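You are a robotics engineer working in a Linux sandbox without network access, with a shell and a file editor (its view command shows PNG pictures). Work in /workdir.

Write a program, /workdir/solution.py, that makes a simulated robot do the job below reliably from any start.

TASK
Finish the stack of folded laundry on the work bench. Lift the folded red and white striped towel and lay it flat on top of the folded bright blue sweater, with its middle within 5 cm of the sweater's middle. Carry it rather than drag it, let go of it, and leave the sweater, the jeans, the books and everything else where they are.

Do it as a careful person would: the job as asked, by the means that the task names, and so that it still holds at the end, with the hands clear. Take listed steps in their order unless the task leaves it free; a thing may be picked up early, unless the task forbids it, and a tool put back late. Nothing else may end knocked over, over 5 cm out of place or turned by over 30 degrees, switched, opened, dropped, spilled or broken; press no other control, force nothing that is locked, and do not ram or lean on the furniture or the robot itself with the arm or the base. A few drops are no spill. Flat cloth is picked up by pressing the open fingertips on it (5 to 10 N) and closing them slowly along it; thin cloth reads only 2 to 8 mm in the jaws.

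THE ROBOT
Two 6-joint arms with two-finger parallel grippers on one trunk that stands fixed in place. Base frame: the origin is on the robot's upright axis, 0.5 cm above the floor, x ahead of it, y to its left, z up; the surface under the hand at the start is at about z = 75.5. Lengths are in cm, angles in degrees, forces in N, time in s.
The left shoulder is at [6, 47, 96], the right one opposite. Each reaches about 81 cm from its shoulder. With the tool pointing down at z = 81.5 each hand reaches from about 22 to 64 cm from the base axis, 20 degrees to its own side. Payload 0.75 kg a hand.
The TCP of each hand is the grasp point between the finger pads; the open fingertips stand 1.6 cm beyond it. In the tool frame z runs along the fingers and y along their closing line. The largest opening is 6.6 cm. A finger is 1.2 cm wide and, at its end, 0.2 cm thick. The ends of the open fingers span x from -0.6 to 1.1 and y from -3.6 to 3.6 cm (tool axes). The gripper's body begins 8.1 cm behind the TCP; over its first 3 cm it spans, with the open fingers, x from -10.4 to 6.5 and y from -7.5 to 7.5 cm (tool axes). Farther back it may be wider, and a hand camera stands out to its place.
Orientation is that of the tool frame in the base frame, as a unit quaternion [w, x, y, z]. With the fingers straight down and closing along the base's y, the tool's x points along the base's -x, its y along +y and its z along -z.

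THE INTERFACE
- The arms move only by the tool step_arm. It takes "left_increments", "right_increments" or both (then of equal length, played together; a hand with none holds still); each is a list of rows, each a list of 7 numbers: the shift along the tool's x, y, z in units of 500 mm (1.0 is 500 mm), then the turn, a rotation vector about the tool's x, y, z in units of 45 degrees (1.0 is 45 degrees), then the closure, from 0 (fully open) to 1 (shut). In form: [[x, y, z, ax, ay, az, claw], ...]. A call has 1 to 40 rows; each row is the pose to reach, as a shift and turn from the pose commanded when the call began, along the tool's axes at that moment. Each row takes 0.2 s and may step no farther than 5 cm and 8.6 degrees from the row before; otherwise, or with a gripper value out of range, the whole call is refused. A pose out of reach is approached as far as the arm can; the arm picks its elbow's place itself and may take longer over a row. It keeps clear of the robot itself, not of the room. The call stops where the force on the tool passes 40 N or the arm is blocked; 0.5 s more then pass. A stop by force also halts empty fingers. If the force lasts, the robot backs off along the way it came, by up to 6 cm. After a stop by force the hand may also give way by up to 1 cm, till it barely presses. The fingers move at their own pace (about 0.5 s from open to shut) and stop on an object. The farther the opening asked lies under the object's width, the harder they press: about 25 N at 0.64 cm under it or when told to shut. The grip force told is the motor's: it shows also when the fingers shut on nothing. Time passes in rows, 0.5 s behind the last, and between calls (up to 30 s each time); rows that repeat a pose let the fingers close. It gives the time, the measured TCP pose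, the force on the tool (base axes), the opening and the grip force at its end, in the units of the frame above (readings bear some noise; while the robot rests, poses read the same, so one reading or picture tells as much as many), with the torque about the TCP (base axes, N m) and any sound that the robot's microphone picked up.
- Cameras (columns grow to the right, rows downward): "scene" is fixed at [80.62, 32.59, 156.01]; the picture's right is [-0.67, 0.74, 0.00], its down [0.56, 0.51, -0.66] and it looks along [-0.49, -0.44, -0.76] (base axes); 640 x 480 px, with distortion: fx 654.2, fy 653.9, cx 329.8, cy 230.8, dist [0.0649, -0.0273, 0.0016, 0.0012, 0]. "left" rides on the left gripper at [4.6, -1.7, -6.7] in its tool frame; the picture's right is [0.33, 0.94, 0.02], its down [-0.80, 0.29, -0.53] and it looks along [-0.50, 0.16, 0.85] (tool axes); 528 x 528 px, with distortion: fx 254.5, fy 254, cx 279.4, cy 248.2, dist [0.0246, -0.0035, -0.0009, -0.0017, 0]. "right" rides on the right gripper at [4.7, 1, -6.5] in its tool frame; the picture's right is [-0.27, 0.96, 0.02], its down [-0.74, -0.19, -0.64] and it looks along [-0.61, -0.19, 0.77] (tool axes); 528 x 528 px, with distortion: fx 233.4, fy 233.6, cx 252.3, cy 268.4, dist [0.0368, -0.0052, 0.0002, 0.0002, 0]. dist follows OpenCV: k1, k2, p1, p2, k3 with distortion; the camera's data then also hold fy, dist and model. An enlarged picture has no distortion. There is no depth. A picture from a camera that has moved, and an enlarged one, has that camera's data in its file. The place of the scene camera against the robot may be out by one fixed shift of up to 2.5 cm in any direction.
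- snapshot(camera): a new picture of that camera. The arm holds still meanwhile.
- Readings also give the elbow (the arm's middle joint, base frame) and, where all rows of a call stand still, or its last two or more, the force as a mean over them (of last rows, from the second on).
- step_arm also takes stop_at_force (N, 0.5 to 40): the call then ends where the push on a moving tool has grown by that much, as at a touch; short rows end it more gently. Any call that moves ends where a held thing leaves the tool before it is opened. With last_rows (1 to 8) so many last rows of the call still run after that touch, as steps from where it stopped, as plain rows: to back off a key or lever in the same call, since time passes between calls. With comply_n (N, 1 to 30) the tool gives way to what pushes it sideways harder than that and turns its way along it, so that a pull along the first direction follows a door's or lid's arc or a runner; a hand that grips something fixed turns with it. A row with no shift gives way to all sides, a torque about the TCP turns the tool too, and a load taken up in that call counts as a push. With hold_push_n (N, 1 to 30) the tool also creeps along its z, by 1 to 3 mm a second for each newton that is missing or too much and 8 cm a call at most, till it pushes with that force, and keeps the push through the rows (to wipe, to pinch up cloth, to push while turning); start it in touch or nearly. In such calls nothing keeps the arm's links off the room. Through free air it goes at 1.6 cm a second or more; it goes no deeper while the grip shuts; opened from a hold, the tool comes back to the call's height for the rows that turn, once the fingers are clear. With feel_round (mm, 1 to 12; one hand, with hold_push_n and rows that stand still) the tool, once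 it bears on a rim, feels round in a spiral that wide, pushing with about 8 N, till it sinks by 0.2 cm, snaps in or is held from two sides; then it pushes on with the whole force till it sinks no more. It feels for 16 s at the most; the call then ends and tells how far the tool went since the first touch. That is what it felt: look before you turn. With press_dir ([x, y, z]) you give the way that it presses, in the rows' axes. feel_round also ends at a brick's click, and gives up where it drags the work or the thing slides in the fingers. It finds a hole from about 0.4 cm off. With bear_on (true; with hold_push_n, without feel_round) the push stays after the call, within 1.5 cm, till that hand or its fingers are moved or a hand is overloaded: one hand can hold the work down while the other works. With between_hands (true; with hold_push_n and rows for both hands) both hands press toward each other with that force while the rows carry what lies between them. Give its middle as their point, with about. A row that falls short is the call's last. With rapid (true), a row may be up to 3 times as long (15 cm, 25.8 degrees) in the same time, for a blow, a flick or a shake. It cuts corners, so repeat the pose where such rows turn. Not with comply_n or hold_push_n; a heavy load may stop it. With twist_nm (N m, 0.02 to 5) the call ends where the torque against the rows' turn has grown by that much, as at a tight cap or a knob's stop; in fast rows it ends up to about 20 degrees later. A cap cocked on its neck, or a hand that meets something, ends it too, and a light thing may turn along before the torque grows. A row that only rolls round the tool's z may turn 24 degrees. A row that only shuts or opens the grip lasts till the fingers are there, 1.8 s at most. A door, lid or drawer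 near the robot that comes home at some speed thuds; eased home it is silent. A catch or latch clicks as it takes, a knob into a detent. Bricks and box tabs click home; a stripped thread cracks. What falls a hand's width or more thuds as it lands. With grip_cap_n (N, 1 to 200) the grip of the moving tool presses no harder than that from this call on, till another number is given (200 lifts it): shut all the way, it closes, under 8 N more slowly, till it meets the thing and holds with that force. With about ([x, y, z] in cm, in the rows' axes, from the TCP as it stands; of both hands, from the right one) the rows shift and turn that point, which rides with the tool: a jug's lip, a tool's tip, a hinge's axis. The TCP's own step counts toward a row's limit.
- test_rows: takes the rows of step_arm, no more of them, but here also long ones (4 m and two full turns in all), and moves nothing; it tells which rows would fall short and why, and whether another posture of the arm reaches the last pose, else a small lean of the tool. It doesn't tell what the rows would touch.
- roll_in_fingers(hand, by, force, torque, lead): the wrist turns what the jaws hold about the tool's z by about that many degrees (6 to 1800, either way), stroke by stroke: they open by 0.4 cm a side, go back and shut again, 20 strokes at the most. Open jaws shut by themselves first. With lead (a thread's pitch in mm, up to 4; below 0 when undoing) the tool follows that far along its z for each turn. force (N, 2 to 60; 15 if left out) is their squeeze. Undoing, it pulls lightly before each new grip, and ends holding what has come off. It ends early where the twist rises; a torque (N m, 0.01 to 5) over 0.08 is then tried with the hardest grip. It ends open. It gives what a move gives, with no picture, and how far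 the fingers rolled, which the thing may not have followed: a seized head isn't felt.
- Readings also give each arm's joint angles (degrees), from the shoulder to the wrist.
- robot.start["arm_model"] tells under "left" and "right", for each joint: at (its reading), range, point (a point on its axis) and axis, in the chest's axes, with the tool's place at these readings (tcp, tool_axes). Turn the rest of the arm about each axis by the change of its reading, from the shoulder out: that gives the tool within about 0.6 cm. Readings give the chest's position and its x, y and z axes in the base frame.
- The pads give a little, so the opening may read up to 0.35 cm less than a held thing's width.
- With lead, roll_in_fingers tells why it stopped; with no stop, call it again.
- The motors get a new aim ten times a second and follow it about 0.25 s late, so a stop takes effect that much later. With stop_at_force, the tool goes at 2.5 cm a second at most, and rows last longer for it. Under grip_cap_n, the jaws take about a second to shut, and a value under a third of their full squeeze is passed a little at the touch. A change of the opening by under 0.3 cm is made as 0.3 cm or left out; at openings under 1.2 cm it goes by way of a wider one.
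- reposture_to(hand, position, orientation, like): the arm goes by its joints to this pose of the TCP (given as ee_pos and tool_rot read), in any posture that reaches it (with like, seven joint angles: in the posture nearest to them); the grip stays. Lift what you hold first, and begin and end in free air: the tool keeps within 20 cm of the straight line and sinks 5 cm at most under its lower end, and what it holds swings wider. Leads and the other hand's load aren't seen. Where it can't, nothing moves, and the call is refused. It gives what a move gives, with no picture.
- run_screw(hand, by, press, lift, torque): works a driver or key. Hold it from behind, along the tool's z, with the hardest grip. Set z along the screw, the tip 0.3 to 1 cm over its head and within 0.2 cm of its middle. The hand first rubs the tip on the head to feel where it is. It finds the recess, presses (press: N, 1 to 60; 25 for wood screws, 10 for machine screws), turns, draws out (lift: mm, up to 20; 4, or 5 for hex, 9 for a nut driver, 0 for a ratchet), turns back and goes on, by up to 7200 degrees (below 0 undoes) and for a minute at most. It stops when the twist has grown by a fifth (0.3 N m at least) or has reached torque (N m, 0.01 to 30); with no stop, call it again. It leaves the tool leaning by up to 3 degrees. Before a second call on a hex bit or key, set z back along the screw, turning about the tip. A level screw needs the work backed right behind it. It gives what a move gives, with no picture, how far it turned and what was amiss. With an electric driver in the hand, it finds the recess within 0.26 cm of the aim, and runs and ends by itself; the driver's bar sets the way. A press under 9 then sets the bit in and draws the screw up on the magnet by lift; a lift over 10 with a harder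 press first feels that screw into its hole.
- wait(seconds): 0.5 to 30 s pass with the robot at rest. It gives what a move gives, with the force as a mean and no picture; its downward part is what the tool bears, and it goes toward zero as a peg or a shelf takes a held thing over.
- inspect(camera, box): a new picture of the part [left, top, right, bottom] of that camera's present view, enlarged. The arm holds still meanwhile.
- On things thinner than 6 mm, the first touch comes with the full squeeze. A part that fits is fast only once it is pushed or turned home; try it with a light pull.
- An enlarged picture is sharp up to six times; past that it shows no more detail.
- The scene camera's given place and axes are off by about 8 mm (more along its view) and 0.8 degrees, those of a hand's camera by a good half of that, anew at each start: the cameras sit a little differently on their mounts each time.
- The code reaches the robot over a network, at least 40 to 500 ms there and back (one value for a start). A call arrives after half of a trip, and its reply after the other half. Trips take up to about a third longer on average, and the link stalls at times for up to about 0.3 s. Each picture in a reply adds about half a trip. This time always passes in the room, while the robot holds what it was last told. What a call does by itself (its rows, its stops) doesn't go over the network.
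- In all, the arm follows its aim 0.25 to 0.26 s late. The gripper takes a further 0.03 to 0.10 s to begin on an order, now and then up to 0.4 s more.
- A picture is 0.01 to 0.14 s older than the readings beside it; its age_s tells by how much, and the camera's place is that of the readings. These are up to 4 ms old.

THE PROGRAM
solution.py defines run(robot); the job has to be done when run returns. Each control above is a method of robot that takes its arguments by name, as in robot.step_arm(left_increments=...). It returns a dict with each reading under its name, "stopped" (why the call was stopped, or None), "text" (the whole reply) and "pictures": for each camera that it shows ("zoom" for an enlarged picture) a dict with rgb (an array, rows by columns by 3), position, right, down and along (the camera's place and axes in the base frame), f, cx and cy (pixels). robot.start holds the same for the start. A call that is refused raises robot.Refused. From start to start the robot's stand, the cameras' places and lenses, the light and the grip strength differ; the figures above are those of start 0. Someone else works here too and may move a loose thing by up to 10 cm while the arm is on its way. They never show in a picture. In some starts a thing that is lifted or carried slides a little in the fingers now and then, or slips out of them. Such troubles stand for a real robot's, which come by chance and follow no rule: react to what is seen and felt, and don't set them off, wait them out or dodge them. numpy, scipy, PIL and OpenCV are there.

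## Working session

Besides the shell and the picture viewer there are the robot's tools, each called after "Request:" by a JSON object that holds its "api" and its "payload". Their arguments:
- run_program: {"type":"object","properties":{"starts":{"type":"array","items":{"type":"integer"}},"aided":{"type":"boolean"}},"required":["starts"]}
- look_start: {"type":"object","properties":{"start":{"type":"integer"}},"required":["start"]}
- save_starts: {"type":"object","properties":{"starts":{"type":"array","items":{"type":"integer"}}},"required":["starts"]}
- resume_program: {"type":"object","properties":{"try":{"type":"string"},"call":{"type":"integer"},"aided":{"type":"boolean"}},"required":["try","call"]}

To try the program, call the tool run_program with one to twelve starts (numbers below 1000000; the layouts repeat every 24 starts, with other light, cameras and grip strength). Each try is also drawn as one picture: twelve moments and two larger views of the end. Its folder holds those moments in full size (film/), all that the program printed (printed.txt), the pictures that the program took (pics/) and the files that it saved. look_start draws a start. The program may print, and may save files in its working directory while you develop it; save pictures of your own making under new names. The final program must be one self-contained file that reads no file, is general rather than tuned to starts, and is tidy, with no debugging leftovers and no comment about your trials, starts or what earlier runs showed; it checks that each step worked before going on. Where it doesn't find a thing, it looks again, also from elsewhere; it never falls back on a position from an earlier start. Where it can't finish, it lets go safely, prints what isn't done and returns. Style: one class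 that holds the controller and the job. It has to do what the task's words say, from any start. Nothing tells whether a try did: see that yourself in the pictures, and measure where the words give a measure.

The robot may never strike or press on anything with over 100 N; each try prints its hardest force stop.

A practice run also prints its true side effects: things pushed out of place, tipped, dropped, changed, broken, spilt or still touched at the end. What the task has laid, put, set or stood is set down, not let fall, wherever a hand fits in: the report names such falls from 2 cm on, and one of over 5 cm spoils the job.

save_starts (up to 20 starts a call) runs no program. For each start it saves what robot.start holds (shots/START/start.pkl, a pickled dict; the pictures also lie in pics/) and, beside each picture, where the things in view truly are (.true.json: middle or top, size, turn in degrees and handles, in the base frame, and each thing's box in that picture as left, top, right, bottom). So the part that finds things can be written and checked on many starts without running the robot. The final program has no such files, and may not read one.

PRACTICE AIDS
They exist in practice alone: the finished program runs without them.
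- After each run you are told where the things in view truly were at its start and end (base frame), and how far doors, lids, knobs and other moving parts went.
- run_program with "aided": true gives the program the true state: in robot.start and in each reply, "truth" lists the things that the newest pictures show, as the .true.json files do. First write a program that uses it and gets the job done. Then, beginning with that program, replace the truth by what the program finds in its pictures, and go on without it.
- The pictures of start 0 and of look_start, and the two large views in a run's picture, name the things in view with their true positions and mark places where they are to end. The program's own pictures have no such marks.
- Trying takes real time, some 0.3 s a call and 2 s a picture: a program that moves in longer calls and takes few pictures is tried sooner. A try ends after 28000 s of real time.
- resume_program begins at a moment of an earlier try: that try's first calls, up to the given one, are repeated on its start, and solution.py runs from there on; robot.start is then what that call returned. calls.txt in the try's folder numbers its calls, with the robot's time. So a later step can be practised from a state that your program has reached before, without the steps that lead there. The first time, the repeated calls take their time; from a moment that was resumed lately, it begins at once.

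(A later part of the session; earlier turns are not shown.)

```bash
cd /workdir && cat dev/wrap.py && cat dev/ctl.py
```

```text
import pickle, sys, traceback
np.set_printoptions(precision=2, suppress=True, linewidth=200)
class _Proxy:
    def __init__(s, r): s._r = r; s.start = r.start; s.Refused = r.Refused; s.rec = []; s.log = open('log.txt', 'w'); s.job = None
    def say(s, *a): print(*a, file=s.log, flush=True)
    def __getattr__(s, n):
        def f(**k):
            o = getattr(s._r, n)(**k)
            where = '/'.join(x.name for x in traceback.extract_stack() if hasattr(TowelStacker, x.name) and x.name not in ('run', 'follow', 'command'))
            s.rec.append((n, where, o))
            if n == 'step_arm':
                s.say(f"{o['t']:.1f}", where, o['left_ee_pos'], 'F', np.round(o['left_ft_force']), 'w', o['left_width'], o['stopped'] or '')
            return o
        return f
    def extra(s, tag, cams=('left', 'scene')):
        for c in cams:
            o = s._r.snapshot(camera=c); s.rec.append(('extra', tag, o))
            for t in o.get('truth') or []:
                if 'towel' in t['name'] and 'fold' in t['name']: s.say('TRUE', tag, t['centre'], t['yaw'], t.get('tilt'))
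def run(robot):
    p = _Proxy(robot); job = TowelStacker(p)
    def hook(name, after):
        f = getattr(job, name)
        def g(*a, **k):
            r = f(*a, **k); after(r, *a); return r
        setattr(job, name, g)
    hook('grip_towel', lambda r: (p.say('GRIP', {k:np.round(v,2).tolist() for k,v in vars(r).items()}, job.camera_shift, round(job.shift_score,2)), p.say('BOXES', job.boxes), p.extra('grip', ['left'])))
    hook('check_match', lambda r, m: p.say('MATCH', [(k, int(w.sum()), len(w)) for k, w in m.items()]))
    hook('carry_towel', lambda r, *a: (p.say('CARRY', r, job.boxes['sweater']), p.extra('carry')))
    hook('reach', lambda r, *a: p.extra('lay', ['left']) if 'truth' in robot.start and 'lay' in p.rec[-1][1] else 0)
    hook('reach', lambda r, *a: p.say('   miss', a[0] - job.read_pose()[0], 'lag', job.aims['left'][0] - job.read_pose()[0], round(angle_between(a[1], job.read_pose()[1]), 1)))
    global fingertip_is_clear
    _f = fingertip_is_clear
    def fingertip_is_clear(v): r = _f(v); p.say('CLEAR', r); return r
    try: job.run()
    finally: pickle.dump(dict(start=robot.start, rec=p.rec), open('rec.pkl', 'wb'))


# ---------------------------------------------------------------- planning

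LOWER_TIP = np.array([0.3, 3.3, 1.6])  # of the open jaws, tool frame
CAMERA_PLACE = np.array([5.0, -1.4, -6.8])
CLEAR_SIGHT = unit(np.array([-0.33, 0.12, 0.94]))  # from the camera past the fingers, tool axes
OPENING = 6.6
WRIST_REACH = 59.6
TRAIL_LIMITS = ((-0.8, 0.8), (-3.5, 1.1), (-1.5, 1.3))
ATTEMPTS = 5


def straight_line(start, end, step, turn_step):
    """Evenly spaced poses after `start` up to `end`."""
    (origin, axes), (position, tool) = start, end
    rotation = Rotation.from_matrix(tool @ axes.T).as_rotvec()
    count = 1 + int(max(np.linalg.norm(position - origin) / step, angle_between(axes, tool) / turn_step))
    return [(origin + share * (position - origin), turn(share * rotation) @ axes)
            for share in np.arange(1, count + 1) / count]


def crossing(box, origins, direction):
    """Distances along level rays at which they enter and leave a box's footprint (inf: they miss)."""
    axes = turn(box[YAW] * UP)[:, :2]
    starts, steps = (origins - box[:3]) @ axes, direction @ axes + 1e-9
    bounds = (np.array([-0.5, 0.5])[:, None, None] * box[4:6] - starts) / steps
    entry, leave = bounds.min(0).max(1), bounds.max(0).min(1)
    return np.where(entry < leave, entry, 1e3), leave


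def plan_grip(towel, books, azimuths, offsets):
    """Where the lower fingertip gets deepest under the towel without touching the books."""
    grips = []
    for azimuth, pitch in product(azimuths, (22, 15)):
        forward, side, tool = heading(azimuth), heading(azimuth + 90), tool_axes(azimuth, pitch)
        origins = np.r_[towel[:2], books[TOP] - 0.6] + offsets[:, None] * side
        entries, exits = zip(*(crossing(towel, origins + s * side, forward) for s in (-0.7, 0, 0.7)))
        stops = [crossing(books, origins + s * side, forward)[0] - 0.15 for s in (-0.55, 0.55)]
        wrists = origins - tool @ LOWER_TIP - WRIST_TO_TCP * tool[:, 2] - SHOULDERS["left"]
        ahead = wrists @ forward
        stretch = np.sqrt(np.maximum(WRIST_REACH ** 2 + ahead ** 2 - (wrists ** 2).sum(1), 0)) - ahead
        entry = np.max(entries, 0)
        depths = np.min([entry + 1.5, entries[1] + 1.9, stretch, *stops, *exits], 0) - entry
        merits = np.log(np.maximum(depths + 0.4, 1e-3)) - (offsets / 7) ** 2
        i = np.argmax(merits)
        tip = origins[i] + (entry[i] + depths[i]) * forward - depths[i] * np.tan(np.radians(pitch)) * UP
        _, _, elbow, twist, bend, _ = joints_for(tip - tool @ LOWER_TIP, tool)
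        if depths[i] > -0.2:
            awkward = np.array([55 - elbow, 25 - bend, bend - 105, twist, 22 - pitch]) / (40, 30, 3, 10, 25)
            grips.append(SimpleNamespace(merit=merits[i] - np.maximum(awkward, 0).sum(), tip=tip,
                                         azimuth=azimuth, pitch=pitch, offset=offsets[i], depth=depths[i]))
    if not grips:
        raise RuntimeError("no overhanging edge of the towel is within reach")
    return max(grips, key=lambda grip: grip.merit)


def plan_look(target, azimuth, pitch, distance):
    """The comfortable hand pose nearest to the wished one from which its camera sees `target`."""
    changes = product(range(-60, 61, 10), range(-30, 16, 5), range(0, 25, 3))
    for swing, tilt, back in sorted(changes, key=lambda change: np.linalg.norm(np.divide(change, (20, 10, 6)))):
        tool = tool_axes(azimuth + swing, pitch + tilt)
        position = target - tool @ (CAMERA_PLACE + (distance + back) * CLEAR_SIGHT)
        _, lean, elbow, twist, bend, _ = joints_for(position, tool)
        if pitch + tilt >= 20 and lean < 60 and 50 < elbow < 135 and 15 < bend < 115:
            return position, tool
    raise RuntimeError("the hand cannot get to a place to look from")


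# ---------------------------------------------------------------- the job

class TowelStacker:
    """Controls the arms and does the job."""

    def __init__(self, robot):
        self.robot = robot
        self.readings = robot.start
        self.aims = {hand: self.read_pose(hand) for hand in SHOULDERS}
        self.opening = OPENING
        self.trails = np.array([[-0.2, 0.2], [-1.5, 0.5], [-0.5, 0.5]])  # shoulder and elbow joints, either way
        self.camera_shift, self.shift_score = np.zeros(3), 0.5
        self.views = []
        self.boxes = {}
        self.overview = self.grip = None
        self.random = np.random.default_rng(0)

    # Moving

    def read_pose(self, hand="left"):
        w, x, y, z = self.readings[hand + "_tool_rot"]
        return np.array(self.readings[hand + "_ee_pos"], float), Rotation.from_quat([x, y, z, w]).as_matrix()

    def command(self, waypoints, hand="left"):
        """Send waypoints (position, tool axes, opening) as they are, and come to rest at the last."""
        waypoints = waypoints + waypoints[-1:]
        for first in range(0, len(waypoints), 40):
            part = waypoints[first:first + 40]
            origin, axes = self.aims[hand]
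            rows = [np.r_[(position - origin) @ axes / 50,
                          Rotation.from_matrix(axes.T @ tool).as_rotvec(degrees=True) / 45,
                          np.clip(1 - opening / OPENING, 0, 1)].tolist() for position, tool, opening in part]
            self.readings = self.robot.step_arm(**{hand + "_increments": rows})
            if self.readings["stopped"]:
                self.aims[hand] = self.read_pose(hand)
                raise RuntimeError(f"the {hand} arm stopped: {self.readings['stopped']}")
            self.aims[hand] = part[-1][:2]

    def follow(self, poses, opening=None):
        """Lead the left hand through poses, aiming each joint ahead by what it has been trailing."""
        path = np.array([joints_for(*pose) for pose in [self.read_pose(), *poses]])
        lead = joints_for(*self.aims["left"]) - path[0]
        lead[3:] = 0
        aims, ways = [self.aims["left"]], {}
        for joints, change in zip(path[1:], np.diff(path, axis=0)):
            for joint in np.flatnonzero(abs(change[:3]) > 0.03):
                ways[joint] = int(change[joint] > 0)
                lead[joint] = self.trails[joint, ways[joint]]
            aims += straight_line(aims[-1], pose_at(joints + lead), 4.5, 8)
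        openings = np.linspace(self.opening, self.opening if opening is None else opening, len(aims))
        openings = 0.6 * np.round(openings / 0.6)
        self.opening = openings[-1]
        self.command([(*aim, width) for aim, width in zip(aims[1:], openings[1:])])
        trail = joints_for(*aims[-1]) - joints_for(*self.read_pose())
        for joint, way in ways.items():
            self.trails[joint, way] = np.clip(trail[joint], *TRAIL_LIMITS[joint])

    def swing(self, position, tool):
        """Move the left arm evenly in its joints, never lower than the lower end of the way."""
        start, end = joints_for(*self.read_pose()), joints_for(position, tool)
        for count in range(3, 200):
            poses = [pose_at(joints) for joints in np.linspace(start, end, count)]
            if all(len(straight_line(a, b, 3, 7)) == 1 for a, b in zip(poses, poses[1:])):
                break
        floor = [-np.inf, -np.inf, min(poses[0][0][2], position[2])]
        self.follow([(np.maximum(place, floor), axes) for place, axes in poses[1:]])

    def reading_for(self, tip, azimuth, pitch, opening=OPENING):
        """What the left hand has to read for its lower fingertip to be truly at `tip`."""
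        true_tool = tool = tool_axes(azimuth, pitch)
        true_position = position = tip - tool @ (LOWER_TIP * [1, opening / OPENING, 1])
        for _ in range(2):
            error, _ = expected_error(self.views, hand_pose(position, tool))
            position, tool = true_position - error[:3], turn(-error[3:]) @ true_tool
        return position, tool

    def reach(self, position, tool, step=1.0, opening=None, tolerance=0.3):
        """Move the left hand along a straight line, `step` cm a row, till the readings show it there."""
        for _ in range(5):
            self.follow(straight_line(self.read_pose(), (position, tool), step, 3), opening)
            miss = np.linalg.norm(position - self.read_pose()[0])
            if miss < tolerance:
                break
        if miss > tolerance + 1:
            raise RuntimeError("the hand does not get where it should")

    def shut_jaws(self):
        openings, self.opening = np.r_[np.linspace(self.opening, 0, 9), 0, 0], 0.0
        self.command([(*self.aims["left"], opening) for opening in openings])

    # Looking

    def take_view(self, camera):
        view = make_view(self.robot.snapshot(camera=camera)["pictures"][camera])
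        if camera == "left":
            vars(view).update(vars(hand_pose(*self.read_pose())))
            if view.tool[2, 2] < -0.9:
                shift, score = find_camera_shift(view)
                if score > self.shift_score:
                    self.camera_shift, self.shift_score = shift, score
            view.eye = view.eye + view.tool @ self.camera_shift
            hide_fingers(view)
        if self.views:
            view.error, view.doubt = expected_error(self.views, view)
        return view

    def find_roughly(self):
        """Find towel and sweater, if need be with the hand raised and swung to other places."""
        for swing in (None, -60, -25, 10, 45):
            if swing is not None:
                self.swing(*pose_at([swing, 5, 65, 0, 85, -90]))
            for camera in ("scene", "left"):
                view = self.take_view(camera)
                for name in ("towel", "sweater"):
                    centre = np.array([40, 25, ROUGH_BENCH + USUAL_TOP[name]])
                    found = None if name in self.boxes else find_cloth(view, name, centre, 80, 4)
                    if found:
                        self.boxes[name] = found.box
            if len(self.boxes) == 2:
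                self.boxes["books"] = np.r_[self.boxes["towel"][:4], USUAL_SIZE["books"]]
                return
        raise RuntimeError("the towel or the sweater is nowhere to be seen")

    def clear_right_hand(self):
        """Draw the right hand in toward its shoulder if it hangs near the towel."""
        position, tool = self.aims["right"]
        outward = (position - SHOULDERS["right"]) * [1, 1, 0]
        if np.linalg.norm((position - self.boxes["towel"][:3])[:2]) < 40 and np.linalg.norm(outward) > 26:
            poses = straight_line((position, tool), (position - outward + 24 * unit(outward), tool), 2.5, 3)
            self.command([(*pose, OPENING) for pose in poses], "right")

    def toward_towel(self):
        return azimuth_of(self.boxes["towel"] - self.boxes["sweater"])

    def look_at(self, name, azimuth, pitch, distance):
        """Add a view that has the towel or the sweater in its middle, and refit the cloth."""
        for attempt in range(3):
            target = self.boxes[name][:3]
            self.swing(*plan_look(target, azimuth, pitch, distance))
            view = self.take_view("left")
            found = find_cloth(view, name, target, 40)
            if found and np.linalg.norm(found.box[:3] - target) < 0.3 * found.box[4] + 1.5 and found.share > 0.5:
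                view.cues[name] = found.mask
                return view, found.box
            if found:
                self.boxes[name] = found.box
            else:
                azimuth, pitch, distance = azimuth + 10, pitch + 5, distance + 5
        raise RuntimeError(f"the hand's camera does not find the {name}")

    def survey(self):
        """Measure sweater, towel and books from three sides."""
        azimuth = self.toward_towel()
        self.overview, self.boxes["sweater"] = self.look_at("sweater", azimuth + 25, 75, 42)
        front, self.boxes["towel"] = self.look_at("towel", azimuth + 40, 45, 30)
        self.views.append(front)
        fit(self.views, self.boxes, ["towel"], (3, 2, 1, 0.5))
        side, _ = self.look_at("towel", azimuth, 27, 27)
        self.views.append(side)
        fit(self.views, self.boxes, ["towel"], (3, 2, 1, 0.5))
        for view in (front, side):
            view.cues["books"] = edge_maps(view)
        for _ in range(2):
            errors = [view.error for view in self.views]
            starts = [({**self.boxes, "books": books}, errors) for books in guess_books(self.views, self.boxes["towel"])]
            matched = best_fit(self.views, self.boxes, starts, (0.4, 0.3, 0.2, 0.1, 0))
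        self.check_match(matched)

    def check_match(self, matched):
        towel, books = (matched[len(self.views) - 1, name] for name in FITTED)
        if towel.sum() < 5 + 0.25 * len(towel) or books.sum() < 5 + 0.45 * len(books):
            raise RuntimeError("towel and books do not lie as measured")

    def measure_sweater(self):
        """Read the sweater's outline from the overview, with the pose error and bench height now known."""
        self.overview.error, _ = expected_error(self.views, self.overview)
        centre = np.r_[self.boxes["sweater"][:2], self.bench() + SWEATER_OUTLINE]
        self.boxes["sweater"] = find_cloth(self.overview, "sweater", centre, 40).box

    def bench(self):
        return self.boxes["books"][TOP] - self.boxes["books"][HEIGHT]

    def look_closely(self):
        """Refine the fit, and with it the hand's aim, by a picture from where the hand is."""
        view = self.take_view("left")
        found = find_cloth(view, "towel", self.boxes["towel"][:3], 30)
        if not found:
            raise RuntimeError("the towel is no longer where it was")
        view.cues["towel"] = found.mask
        view.cues["books"] = edge_maps(view)
        errors = [earlier.error for earlier in self.views]
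        guesses = [view.error, *self.random.multivariate_normal(view.error, view.doubt, 5)]
        self.views.append(view)
        starts = [(dict(self.boxes), errors + [guess]) for guess in guesses]
        self.check_match(best_fit(self.views, self.boxes, starts, (0.5, 0.3, 0.2, 0.1, 0)))

    # The steps

    def holds_towel(self):
        return self.opening == 0 and self.readings["left_width"] > 0.2

    def check_held(self):
        if not self.holds_towel():
            raise RuntimeError("the towel is not in the jaws")

    def grip_towel(self):
        """Slide the lower finger under the overhanging edge and shut the jaws."""
        def pose(back, rise=0):
            return self.reading_for(grip.tip - back * heading(grip.azimuth) + rise * UP, grip.azimuth, grip.pitch)

        azimuths, offsets = self.toward_towel() + np.arange(-20, 101, 5), np.arange(-7, 7.1, 0.25)
        grip = plan_grip(self.boxes["towel"], self.boxes["books"], azimuths, offsets)
        self.swing(*pose(10, 5))
        self.look_closely()
        grip = plan_grip(self.boxes["towel"], self.boxes["books"], [grip.azimuth], offsets)
        self.reach(*pose(6), tolerance=1)
        self.reach(*pose(3.5), step=0.5)
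        self.look_closely()
        grip = plan_grip(self.boxes["towel"], self.boxes["books"], [grip.azimuth], np.array([grip.offset]))
        self.reach(*pose(0.5), step=0.5, tolerance=0.5)
        self.reach(*pose(0), step=0.2, tolerance=0.25)
        self.reach(*pose(0, self.boxes["books"][TOP] - grip.tip[2]), step=0.4, tolerance=1)
        self.measure_sweater()
        self.grip = grip
        self.shut_jaws()

    def carry_towel(self, place, azimuth):
        """Lift the towel clear of books and sweater, and bring its middle over `place`.

        Returns where the lower fingertip then is.
        """
        grip = self.grip
        height = max(self.boxes["books"][TOP] + 4.5, self.sweater_top() + 7.5)
        tip = grip.tip - tool_axes(grip.azimuth, grip.pitch)[:, 1] * (OPENING - 1) / 2
        to_middle = (self.boxes["towel"][:3] - tip) * [1, 1, 0] + 1.2 * heading(grip.azimuth)
        tip = np.r_[place[:2], height] - turn(np.radians(azimuth - grip.azimuth) * UP) @ to_middle
        here, tool = self.read_pose()
        high, level = self.reading_for(np.r_[here[:2], height], azimuth_of(tool[:, 2]), 9, 1)
        self.check_held()
        self.reach(np.r_[here[:2], high[2]], level, step=0.7, tolerance=0.7)
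        self.check_held()
        self.reach(*self.reading_for(tip, azimuth, 9, 1), step=1.5, tolerance=0.7)
        self.check_held()
        return tip

    def lay_towel(self, place, azimuth):
        """Set the far edge down, lower the near edge on the lower finger and whisk that finger out."""
        def pose(back, height, pitch, opening=OPENING):
            spot = np.r_[tip[:2], place[2] + height] - back * heading(azimuth)
            return self.reading_for(spot, azimuth, pitch, opening)

        tip = self.carry_towel(place, azimuth)
        self.reach(*pose(0, 3.0, 14, 1), tolerance=0.5)
        for *posture, opening in ((0, 2.8, 24, 3.0), (0.2, 1.9, 40, 4.8), (0.7, 1.4, 58, OPENING)):
            self.reach(*pose(*posture, opening), opening=opening, tolerance=0.7)
        for pitch in (70, 77, 82):
            self.reach(*pose(1.3, 1.3, pitch), step=0.5, tolerance=1)
            self.reach(*pose(4.3, 1.6, pitch), step=4.5, tolerance=1.5)
            if fingertip_is_clear(self.take_view("left")):
                break
        self.reach(*pose(4.5, 8, pitch), step=1.5, tolerance=2)

    def sweater_top(self):
        return self.bench() + USUAL_TOP["sweater"]

    def lay_on_sweater(self):
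        sweater, toward = self.boxes["sweater"], self.toward_towel()
        across = toward + (np.degrees(sweater[YAW]) - toward) % 180 - 90
        self.lay_towel(np.r_[sweater[:2], self.sweater_top()], across)

    def back_off(self):
        """Open the jaws and, if the hand is down among the things, draw it back and up."""
        position, tool = self.read_pose()
        self.follow([(position, tool)] * 5, OPENING)
        if self.views and position[2] < self.boxes["towel"][TOP] + 6:
            position = position - 4 * unit(tool[:, 2] * [1, 1, 0])
            self.reach(position + 0.5 * UP, tool, step=2, tolerance=2)
            self.reach(position + 9 * UP, tool, step=1.5, tolerance=2)

    def towel_offset(self):
        """The distance between the middles of towel and sweater, seen from above."""
        self.swing(self.overview.pivot, self.overview.tool)
        middle = np.r_[self.boxes["sweater"][:2], self.sweater_top() + 1]
        found = find_cloth(self.take_view("left"), "towel", middle, 50)
        return np.linalg.norm(found.box[:3] - middle) if found else np.inf

    def attempt(self, step):
        """Run a step; returns whether it went through."""
        try:
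            step()
        except (RuntimeError, self.robot.Refused) as trouble:
            print(f"Setback: {trouble}.")
            return False
        return True

    def move_towel(self):
        if not self.holds_towel():
            self.views, self.boxes, self.grip = [], {}, None
            self.find_roughly()
            self.clear_right_hand()
            self.survey()
            self.grip_towel()
        self.lay_on_sweater()

    def run(self):
        for _ in range(ATTEMPTS):
            went_through = self.attempt(self.move_towel)
            if self.holds_towel():
                continue
            if not went_through:
                self.attempt(self.back_off)
            if self.grip:
                offset = self.towel_offset()
                print(f"The towel lies {offset:.1f} cm from the sweater's middle.")
                if offset < 20:
                    return


def run(robot):
    TowelStacker(robot).run()
```

```bash
cd /workdir && cat dev/vis.py && cat dev/su.py
```

```text
"""Carry the striped towel from its pile of books onto the blue sweater.

The towel overhangs the books, so the left hand takes it by that edge with the jaws one above
the other. Towel, books and sweater are modelled as level boxes, which are fitted to all
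pictures together with the error of each camera pose; the same errors correct the hand's aim.
Lengths are in cm. Angles are in degrees, except inside boxes and pose errors (radians).
"""
from itertools import product
from types import SimpleNamespace

import cv2
import numpy as np
from scipy.linalg import block_diag
from scipy.ndimage import map_coordinates
from scipy.spatial.transform import Rotation

UP = np.array([0.0, 0.0, 1.0])

SHOULDERS = {"left": np.array([6.0, 47.0, 96.0]), "right": np.array([6.0, -47.0, 96.0])}
UPPER_ARM = np.array([5.95, 0.0, 30.0])
FOREARM = 30.0
WRIST_TO_TCP = 20.0
JOINT_SPREAD = np.array([0.8, 0.3, 0.3, 3.0, 2.0, 2.0])  # between a joint's reading and its true angle

# Outline of the open fingers as the hand's camera sees it (tool frame).
FINGERS = (np.array([[-0.95, 3.3, -2], [-0.2, 3.3, 1.6], [0.8, 3.3, 1.6], [1.55, 3.7, -1]]),
           np.array([[0.8, -3.3, 1.6], [-0.18, -3.3, 1.6], [-0.47, -3.3, -2]]))
UPPER_FINGER_BACK = np.array([1.7, -4.6, -1])

# A box is [x, y, top, yaw, length, width, height].
TOP, YAW, HEIGHT = 2, 3, 6
SIZE = slice(4, 7)
FITTED = ("towel", "books")
USUAL_SIZE = {"towel": (15.5, 15.5, 1.0), "books": (18.2, 12.8, 12.0), "sweater": (32.0, 26.0, 0.5)}
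SIZE_SPREAD = {"towel": (1.0, 1.0, 0.1), "books": (0.3, 0.2, 0.2)}
USUAL_TOP = {"towel": 13.15, "books": 12.0, "sweater": 9.0}  # above the bench
OUTLINE_NOISE = {"towel": 0.3, "books": 0.1}
ROUGH_BENCH = 76.0
BOOK_COUNT = 4
SWEATER_OUTLINE = 2.3
EDGE_DIRECTIONS = 18


def heading(azimuth):
    return np.array([np.cos(np.radians(azimuth)), np.sin(np.radians(azimuth)), 0.0])


def azimuth_of(vector):
    return np.degrees(np.arctan2(vector[1], vector[0]))


def unit(vectors):
    return vectors / np.maximum(np.linalg.norm(vectors, axis=-1, keepdims=True), 1e-9)


def turn(rotation_vector):
    return Rotation.from_rotvec(rotation_vector).as_matrix()


def angle_between(a, b):
    return np.degrees(Rotation.from_matrix(a.T @ b).magnitude())


def tool_axes(azimuth, pitch):
    """Fingers pointing to `azimuth` and `pitch` below level, one jaw above the other."""
    along = np.cos(np.radians(pitch)) * heading(azimuth) - np.sin(np.radians(pitch)) * UP
    side = heading(azimuth - 90)
    return np.column_stack([side, np.cross(along, side), along])


def joints_for(position, tool):
    """The left arm's six joint angles for a pose; out of reach, the elbow comes out straight."""
    wrist = position - WRIST_TO_TCP * tool[:, 2] - SHOULDERS["left"]
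    upper, crank = np.linalg.norm(UPPER_ARM), np.arctan2(UPPER_ARM[0], UPPER_ARM[2])
    bend = np.arccos(np.clip((wrist @ wrist - upper ** 2 - FOREARM ** 2) / (2 * upper * FOREARM), -1, 1))
    swing = np.arctan2(wrist[1], wrist[0])
    lean = (np.arctan2(np.hypot(*wrist[:2]), wrist[2])
            - np.arctan2(FOREARM * np.sin(bend), upper + FOREARM * np.cos(bend)))
    rest = Rotation.from_euler("ZY", [swing, lean + bend]).as_matrix().T @ tool
    return np.degrees([swing, lean - crank, bend + crank, np.arctan2(rest[1, 2], rest[0, 2]),
                       np.arccos(np.clip(rest[2, 2], -1, 1)), np.arctan2(rest[2, 1], -rest[2, 0])])


def pose_at(joints):
    swing, lean, elbow, *wrist = np.radians(joints)
    upper = Rotation.from_euler("ZY", [swing, lean]).as_matrix()
    fore = Rotation.from_euler("ZY", [swing, lean + elbow]).as_matrix()
    tool = fore @ Rotation.from_euler("ZYZ", wrist).as_matrix()
    return SHOULDERS["left"] + upper @ UPPER_ARM + FOREARM * fore[:, 2] + WRIST_TO_TCP * tool[:, 2], tool


def hand_pose(position, tool):
    """A pose of the left hand, with how it shifts and turns per degree of each joint."""
    joints = joints_for(position, tool)
    (origin, axes), *nudged = [pose_at(joints + nudge) for nudge in np.vstack([np.zeros(6), np.eye(6)])]
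    columns = [np.r_[p - origin, Rotation.from_matrix(t @ axes.T).as_rotvec()] for p, t in nudged]
    return SimpleNamespace(pivot=position, tool=tool, jacobian=np.column_stack(columns))


def box_points(box, places):
    """Points of a box from places in its own units: x, y in -0.5..0.5 and z in -1..0."""
    return box[:3] + (places * box[SIZE]) @ turn(box[YAW] * UP).T


def visible_edges(name, box, eye):
    """Places on a box, and directions there: the outline of cloth, edges and seams of books."""
    corners = np.array([[0.5, -0.5, 0], [0.5, 0.5, 0], [-0.5, 0.5, 0], [-0.5, -0.5, 0]])
    sides = [(corners[i], corners[(i + 1) % 4]) for i in range(4)]
    facing = [unit(eye - box_points(box, (a + b - UP) / 2)) @ turn(box[YAW] * UP) @ (a + b) for a, b in sides]
    edges = []  # both ends, and how much the edge counts
    for i, (a, b) in enumerate(sides):
        edges.append((a - UP, b - UP, 1) if name != "books" and facing[i] > 0 else (a, b, 1))
        if name == "books":
            edges += [(a - drop * UP, b - drop * UP, np.clip(2 * facing[i] - 0.2, 0, 1))
                      for drop in np.arange(1, BOOK_COUNT + 1) / BOOK_COUNT]
            edges.append((a, a - UP, 1.5 * (max(facing[i], facing[i - 1]) > 0)))
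    counts = [round(weight * np.linalg.norm((b - a) * USUAL_SIZE[name]) / 1.3) for a, b, weight in edges]
    places = [np.linspace(a, b, count + 2)[1:-1] for (a, b, _), count in zip(edges, counts)]
    return np.concatenate(places), np.repeat([b - a for a, b, _ in edges], counts, axis=0)


# ---------------------------------------------------------------- pictures

def disc(radius):
    return cv2.getStructuringElement(cv2.MORPH_ELLIPSE, (2 * max(1, round(radius)) + 1,) * 2)


def morph(image, operation, radius):
    if image.dtype == bool:
        return cv2.morphologyEx(image.astype(np.uint8), operation, disc(radius)) > 0
    return cv2.morphologyEx(image, operation, disc(radius))


def largest_blob(mask):
    count, labels, stats, _ = cv2.connectedComponentsWithStats(mask.astype(np.uint8))
    return labels == 1 + np.argmax(stats[1:, cv2.CC_STAT_AREA]) if count > 1 else mask


def sample(image, pixels, outside=0.0):
    return map_coordinates(image, [pixels[..., 1], pixels[..., 0]], float, order=1, cval=outside)


def make_view(picture):
    """An undistorted picture in log colours, with its camera."""
    height, width = picture["rgb"].shape[:2]
    lens = np.array([[picture["f"], 0, picture["cx"]],
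                     [0, picture.get("fy", picture["f"]), picture["cy"]], [0, 0, 1.0]])
    distortion = np.array(picture.get("dist", np.zeros(5)), float)
    u, v = cv2.initUndistortRectifyMap(lens, distortion, None, lens, (width, height), cv2.CV_32FC1)
    rgb = cv2.remap(picture["rgb"].astype(np.float32), u, v, cv2.INTER_LINEAR,
                    borderMode=cv2.BORDER_REPLICATE)
    axes = Rotation.from_matrix([picture["right"], picture["down"], picture["along"]]).as_matrix()
    eye = np.array(picture["position"], float)
    return SimpleNamespace(colours=np.log(cv2.GaussianBlur(rgb, (0, 0), 0.7) + 8), lens=lens,
                           axes=axes, eye=eye, pivot=eye, tool=None, error=np.zeros(6), cues={},
                           hidden=(u < 3) | (v < 3) | (u > width - 4) | (v > height - 4))


def camera_of(view):
    """Projection matrix and place of a view's camera, with its pose error made good."""
    rotation = turn(view.error[3:])
    return (view.lens @ view.axes @ rotation.T,
            view.pivot + view.error[:3] + rotation @ (view.eye - view.pivot))


def project(matrix, eye, points):
    rays = (points - eye) @ matrix.T
    return rays[..., :2] / np.maximum(rays[..., 2:], 0.1)


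def normals_of(tangents):
    return unit(tangents[..., ::-1] * [1, -1])


def find_camera_shift(view):
    """How far the hand's camera sits from its given place (tool axes), from the fingers' outline."""
    matrix, eye = view.lens @ view.axes @ view.tool, (view.eye - view.pivot) @ view.tool
    brightness = cv2.GaussianBlur(view.colours.max(2), (0, 0), 1)
    segments = np.concatenate([np.stack([f[:-1], f[1:]], 1) for f in FINGERS])
    grid = np.array(list(product(range(-11, 12), repeat=3))) * [1, 1, 2] @ view.axes @ view.tool
    shift = np.zeros(3)
    for step in (0.1, 0.015):
        shifts = shift + step * grid
        ends = project(matrix, (eye + shifts)[:, None, None], segments)
        tangents = ends[:, :, 1:] - ends[:, :, :1]
        pixels = ends[:, :, :1] + np.linspace(0.15, 0.85, 6)[:, None] * tangents
        outward = 1.5 * normals_of(tangents)
        contrast = sample(brightness, pixels + outward) - sample(brightness, pixels - outward)
        scores = np.tanh(3 * contrast).mean((1, 2)) - 0.03 * (shifts ** 2).sum(1)
        shift = shifts[np.argmax(scores)]
    return shift, scores.max()


def hide_fingers(view):
    cover = np.zeros(view.hidden.shape, np.uint8)
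    for finger in (FINGERS[0], np.vstack([UPPER_FINGER_BACK, FINGERS[1]])):
        outline = project(view.lens @ view.axes, view.eye, view.pivot + finger @ view.tool.T)
        outline[[0, -1]] += 900 * unit(outline[[0, -1]] - outline[[1, -2]])
        cv2.fillPoly(cover, [outline.round().astype(np.int32)], 1)
    view.hidden = view.hidden | morph(cover > 0, cv2.MORPH_DILATE, 4)


def towel_mask(colours, scale):
    """The red and white striped patch in a top view of `scale` pixels to the cm."""
    red, green, blue = cv2.split(colours)
    redness = red - green
    reds = morph(redness, cv2.MORPH_CLOSE, 1.1 * scale)
    whites = morph(redness, cv2.MORPH_OPEN, 1.8 * scale)
    contrast = morph(green, cv2.MORPH_CLOSE, 1.8 * scale) - morph(green, cv2.MORPH_OPEN, 1.1 * scale)
    striped = (reds - whites > 0.45) & (whites < 0.35) & (contrast > 0.45)
    core = largest_blob(morph(striped, cv2.MORPH_OPEN, 2.2 * scale))
    if core.sum() < 30 * scale ** 2:
        return None
    stripes = core & (redness >= np.median(redness[core]))
    alike = ((redness > 0.68 * np.median(redness[stripes]))
             & (abs(green - blue - np.median((green - blue)[stripes])) < 0.28)
             & (red > np.median(red[stripes]) - 1.2))
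    mask = morph(alike & morph(core, cv2.MORPH_DILATE, 5 * scale) | core, cv2.MORPH_CLOSE, 1.1 * scale)
    return largest_blob(morph(mask, cv2.MORPH_OPEN, 0.8 * scale))


def sweater_mask(colours, scale):
    """The large bright blue patch in a top view of `scale` pixels to the cm."""
    red, green, blue = cv2.split(cv2.GaussianBlur(colours, (0, 0), 0.2 * scale))
    blueness = blue - red
    core = largest_blob(morph((blueness > 0.33) & (blue - green > 0.08), cv2.MORPH_OPEN, 1.5 * scale))
    if core.sum() < 200 * scale ** 2:
        return None
    patch = largest_blob(morph(blueness > 0.45 * np.median(blueness[core]), cv2.MORPH_OPEN, scale))
    hull = cv2.convexHull(cv2.findNonZero(patch.astype(np.uint8)))
    return cv2.fillConvexPoly(patch.astype(np.uint8), hull, 1) > 0


def find_cloth(view, name, centre, reach, scale=5):
    """Look for the towel or the sweater on the level of `centre`, up to `reach` around it.

    Returns its rough box and its mask in the picture, or None.
    """
    matrix, eye = camera_of(view)
    corner = centre - [reach, reach, 0]
    warp = matrix @ np.column_stack([[1 / scale, 0, 0], [0, 1 / scale, 0], corner - eye])
    size = (round(2 * reach * scale),) * 2
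    flags = cv2.INTER_LINEAR | cv2.WARP_INVERSE_MAP
    colours = cv2.warpPerspective(view.colours, warp, size, flags=flags)
    rows, columns = np.indices(size)
    colours[warp[2, 0] * columns + warp[2, 1] * rows + warp[2, 2] < 1] = 0
    mask = (towel_mask if name == "towel" else sweater_mask)(colours, scale)
    if mask is None:
        return None
    middle, sides, angle = cv2.minAreaRect(cv2.findNonZero(mask.astype(np.uint8)))
    yaw = np.radians(angle if sides[0] >= sides[1] else angle + 90)
    box = np.r_[corner + np.r_[middle, 0] / scale, yaw, USUAL_SIZE[name]]
    mask_in_picture = cv2.warpPerspective(mask.astype(np.float32), warp, view.hidden.shape[::-1])
    share = mask.sum() / scale ** 2 / (box[4] * box[5])
    return SimpleNamespace(box=box, mask=cv2.GaussianBlur(mask_in_picture, (0, 0), 1), share=share)


def fingertip_is_clear(view):
    """Whether only the sweater shows around the lower fingertip."""
    column, row = project(view.lens @ view.axes, view.eye, view.pivot + view.tool @ LOWER_TIP)
    rows, columns = np.indices(view.hidden.shape)
    red, _, blue = view.colours[(np.hypot(rows - row, columns - column) < 16) & ~view.hidden].T
    return np.mean(blue - red > 0.1) > 0.7


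def edge_maps(view):
    """For each direction of the normal, how clearly a straight edge passes each pixel (0..1)."""
    y, x = np.mgrid[-9:10, -9:10]
    red, green, blue = cv2.split(view.colours)
    channels = cv2.merge([(red + green + blue) / 3, 0.7 * (red - blue)])
    rows, columns = np.indices(view.hidden.shape, np.float32)
    responses, crests = [], []
    for angle in np.arange(EDGE_DIRECTIONS) * np.pi / EDGE_DIRECTIONS:
        cos, sin = np.float32([np.cos(angle), np.sin(angle)])
        across, along = cos * x + sin * y, cos * y - sin * x
        kernel = across * np.exp(-across ** 2 / 2 - along ** 2 / 32)
        response = np.linalg.norm(cv2.filter2D(channels, -1, 2 * kernel / abs(kernel).sum()), axis=2)
        beside = [cv2.remap(response, columns + s * cos, rows + s * sin, cv2.INTER_LINEAR) for s in (-1, 1)]
        responses.append(response)
        crests.append(response >= np.maximum(*beside))
    responses = np.array(responses)
    covered = view.hidden | morph(view.cues["towel"] > 0.5, cv2.MORPH_DILATE, 3)
    keep = np.array(crests) & (responses > 0.85 * responses.max(0)) & ~covered
    return keep * responses ** 2 / (responses ** 2 + 0.04 ** 2)


def edge_strength(maps, pixels, normals):
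    direction = np.arctan2(normals[..., 1], normals[..., 0]) * EDGE_DIRECTIONS / np.pi
    columns = np.clip(pixels[..., 0].round(), 0, maps.shape[2] - 1).astype(int)
    rows = np.clip(pixels[..., 1].round(), 0, maps.shape[1] - 1).astype(int)
    return maps[direction.round().astype(int) % EDGE_DIRECTIONS, rows, columns]


# ---------------------------------------------------------------- fitting

def trace(view, name, box):
    """Places on a box's visible edges, with their pixels and the edges' normals there."""
    matrix, eye = camera_of(view)
    places, directions = visible_edges(name, box, eye)
    pixels = project(matrix, eye, box_points(box, places))
    ahead = project(matrix, eye, box_points(box, places + 0.01 * directions))
    return places, pixels, normals_of(pixels - ahead)


def match_edges(view, name, box, span):
    """Pair places on a box with lines in the picture that lie up to about `span` cm beside them."""
    places, pixels, normals = trace(view, name, box)
    depths = np.maximum((box_points(box, places) - view.eye) @ view.axes[2], 5)
    spans = np.maximum(span * view.lens[0, 0] / depths, 2)[:, None]
    offsets = np.arange(-2 * spans.max(), 2 * spans.max(), 0.7)
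    probes = pixels[:, None] + offsets[:, None] * normals[:, None]
    cue = view.cues[name]
    if name == "books":
        strength = edge_strength(cue, probes, normals[:, None])
    else:
        strength = 1.5 * (sample(cue, probes - normals[:, None]) - sample(cue, probes + normals[:, None]))
    strength = strength * (1 - sample(view.hidden, probes, 1.0)) * np.exp(-0.5 * (offsets / spans) ** 2)
    found = probes[np.arange(len(probes)), strength.argmax(1)]
    lines = np.column_stack([normals, -(normals * found).sum(1)])
    exposed = sample(view.hidden, pixels, 1.0) < 0.5
    if name == "books":
        exposed &= sample(view.cues["towel"], pixels) < 0.01
    weights = strength.max(1)[exposed]
    return places[exposed], lines[exposed], weights * (weights > 0.12)


def error_covariance(a, b):
    """Covariance of two views' pose errors. The hand's come mostly from fixed offsets of its joints."""
    if a.tool is None or b.tool is None:
        return np.diag(np.repeat([1.6, 0.012], 3) ** 2) * (a.tool is b.tool) * (1 + 1e-4 * (a is b))
    apart = np.linalg.norm(a.pivot - b.pivot) / 60 + np.linalg.norm(a.tool - b.tool) / 2
    rest = np.diag(np.repeat([0.4, 0.016], 3) ** 2) * (np.exp(-apart) + 0.05 * (a is b))
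    return a.jacobian * JOINT_SPREAD ** 2 @ b.jacobian.T + rest


def covariances(some, others):
    return np.block([[error_covariance(a, b) for b in others] for a in some])


def expected_error(views, pose):
    """Mean and covariance of the error at a further pose, given the errors of the views."""
    toward = covariances([pose], views)
    gain = np.linalg.solve(covariances(views, views), toward.T).T
    return gain @ np.concatenate([v.error for v in views]), error_covariance(pose, pose) - gain @ toward.T


def prior(views, boxes, anchors):
    """Normal equations of what is known beforehand: usual sizes and heights, small pose errors."""
    state = np.concatenate([boxes[name] for name in FITTED])
    rows = list(np.eye(len(state)))
    values = np.concatenate([np.r_[anchors[name][:4], USUAL_SIZE[name]] for name in FITTED]).tolist()
    spreads = np.concatenate([np.r_[10, 10, 3, 1, SIZE_SPREAD[name]] for name in FITTED]).tolist()
    towel, books = np.reshape(rows, (len(FITTED), 7, -1))
    rows += [towel[TOP] - books[TOP], towel[4] - towel[5]]
    values += [USUAL_TOP["towel"] - USUAL_TOP["books"], 0]
    spreads += [0.12, 0.6]
    rows, values = np.divide(rows, np.c_[spreads]), np.divide(values, spreads)
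    stiffness = np.linalg.inv(covariances(views, views))
    errors = np.concatenate([view.error for view in views])
    return block_diag(rows.T @ rows, stiffness), np.r_[rows.T @ (values - rows @ state), -stiffness @ errors]


def fit(views, boxes, names, spans):
    """Adjust the boxes and the views' pose errors to the pictures, in place.

    Returns, for each view and thing, how clearly each exposed place was matched (0..1).
    """
    anchors = {name: box.copy() for name, box in boxes.items()}
    for span in spans:
        matches = [(i, name, *match_edges(view, name, boxes[name], span + 2 * OUTLINE_NOISE[name]))
                   for i, view in enumerate(views) for name in names if name in view.cues]
        for _ in range(3):
            normal, pull = prior(views, boxes, anchors)
            for i, name, places, lines, weights in matches:
                view, box, noise = views[i], boxes[name], OUTLINE_NOISE[name]
                matrix, eye = camera_of(view)
                planes, points = unit(lines @ matrix), box_points(box, places)
                misses = (planes * (points - eye)).sum(1)
                jacobian = np.column_stack([
                    planes, np.cross(points - box[:3], planes) @ UP, planes @ turn(box[YAW] * UP) * places,
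                    -planes, np.cross(planes, points - view.pivot - view.error[:3])])
                weights = weights / (6 * noise ** 2) / (1 + (misses / (noise + span / 2)) ** 2)
                index = np.r_[7 * FITTED.index(name) + np.arange(7), 7 * len(FITTED) + 6 * i + np.arange(6)]
                normal[np.ix_(index, index)] += jacobian.T * weights @ jacobian
                pull[index] -= jacobian.T @ (weights * misses)
            box_steps, view_steps = np.split(np.linalg.solve(normal, pull), [7 * len(FITTED)])
            for name, step in zip(FITTED, box_steps.reshape(-1, 7)):
                boxes[name] = boxes[name] + step
            for view, step in zip(views, view_steps.reshape(-1, 6)):
                view.error = view.error + step
    return {(i, name): weights for i, name, _, _, weights in matches}


def guess_books(views, towel, count=8):
    """The likeliest places of the pile of books under the towel, by a search over the edges."""
    shifts = np.array([(x, y, 0) for x, y in product(np.arange(-6, 6.1, 0.5), repeat=2)])
    top = towel[TOP] - USUAL_TOP["towel"] + USUAL_TOP["books"]
    piles = [np.r_[towel[:2], top, yaw, USUAL_SIZE["books"]] for yaw in np.radians(np.arange(0, 180, 3))]
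    scores = np.tile(-(shifts ** 2).sum(1) / 2, (len(piles), 1))
    for view in views:
        if "books" in view.cues:
            maps = np.array([cv2.GaussianBlur(morph(m, cv2.MORPH_DILATE, 2), (0, 0), 2) for m in view.cues["books"]])
            for pile, row in zip(piles, scores):
                places, _, normals = trace(view, "books", pile)
                pixels = project(*camera_of(view), box_points(pile, places) + shifts[:, None])
                row += (edge_strength(maps, pixels, normals) - 0.2).sum(1)
    guesses = []
    for i, j in zip(*np.unravel_index(np.argsort(-scores, axis=None), scores.shape)):
        guess = piles[i] + np.r_[shifts[j], np.zeros(4)]
        if all(np.linalg.norm((guess - g)[:2]) + 9 * abs(np.sin((guess - g)[YAW])) > 1.6 for g in guesses):
            guesses.append(guess)
        if len(guesses) == count:
            break
    return guesses


def best_fit(views, boxes, starts, spans):
    """Fit from several starts (boxes, pose errors) and keep the one that explains most."""
    results = []
    for trial, errors in starts:
        for view, error in zip(views, errors):
            view.error = error
        matched = fit(views, trial, FITTED, spans)
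        errors = np.array([view.error for view in views])
        strain = errors.ravel() @ np.linalg.solve(covariances(views, views), errors.ravel())
        off_centre = np.linalg.norm((trial["towel"] - trial["books"])[:2])
        merit = sum((weights - 0.35).sum() for weights in matched.values()) - (strain + off_centre ** 2) / 2
        results.append((merit, trial, errors, matched))
    _, trial, errors, matched = max(results, key=lambda result: result[0])
    boxes.update(trial)
    for view, error in zip(views, errors):
        view.error = error
    return matched
import sys,pickle,re,numpy as np
np.set_printoptions(precision=1,suppress=True,linewidth=220,legacy='1.25')
def get(o,k):
    for t in o.get('truth') or []:
        if k in t['name'] and 'fold' in t['name']: return t
for d in sys.argv[1:]:
    D=pickle.load(open(d+'/rec.pkl','rb')); L=open(d+'/log.txt').read()
    S=np.array(get(D['start'],'sweater')['centre'])
    g=re.search(r"GRIP (\{.*\})",L); g=eval(g.group(1)) if g else {}
    c=re.search(r"CARRY.*\)\) \[(.*)\]",L); c=np.array(c.group(1).split(),float) if c else np.zeros(3)
    w=re.search(r"shut_jaws.* w ([\d.]+)",L)
    print(d[5:],{k:g.get(k) for k in ('azimuth','pitch','offset','depth')},'w',w and w.group(1),'sweater err',(c[:3]-S)[:2])
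    print('   ',' '.join(f"{np.array(t['centre'])-S-[0,0,3.7]}{t.get('tilt')}" for r in D['rec'] if r[0]=='extra' and r[1]!='grip' and 'left' in r[2]['pictures'] for t in [get(r[2],'towel')] if t))
```

```bash
cd /workdir && sed -i "s/for k,v in vars(r).items()/for k,v in vars(job.grip).items()/; s/p.say('CARRY', r, job.boxes\['sweater'\])/p.say('CARRY', job.boxes['sweater'])/" dev/wrap.py && sed -i 's/CARRY\.\*\\)\\) \\\[/CARRY \\[/' dev/su.py && grep -n CARRY dev/su.py dev/wrap.py && cat dev/vis.py dev/ctl.py dev/wrap.py > solution.py && python -c "import solution"
```

```text
dev/su.py:10:    c=re.search(r"CARRY \[(.*)\]",L); c=np.array(c.group(1).split(),float) if c else np.zeros(3)
dev/wrap.py:31:    hook('carry_towel', lambda r, *a: (p.say('CARRY', job.boxes['sweater']), p.extra('carry')))
```

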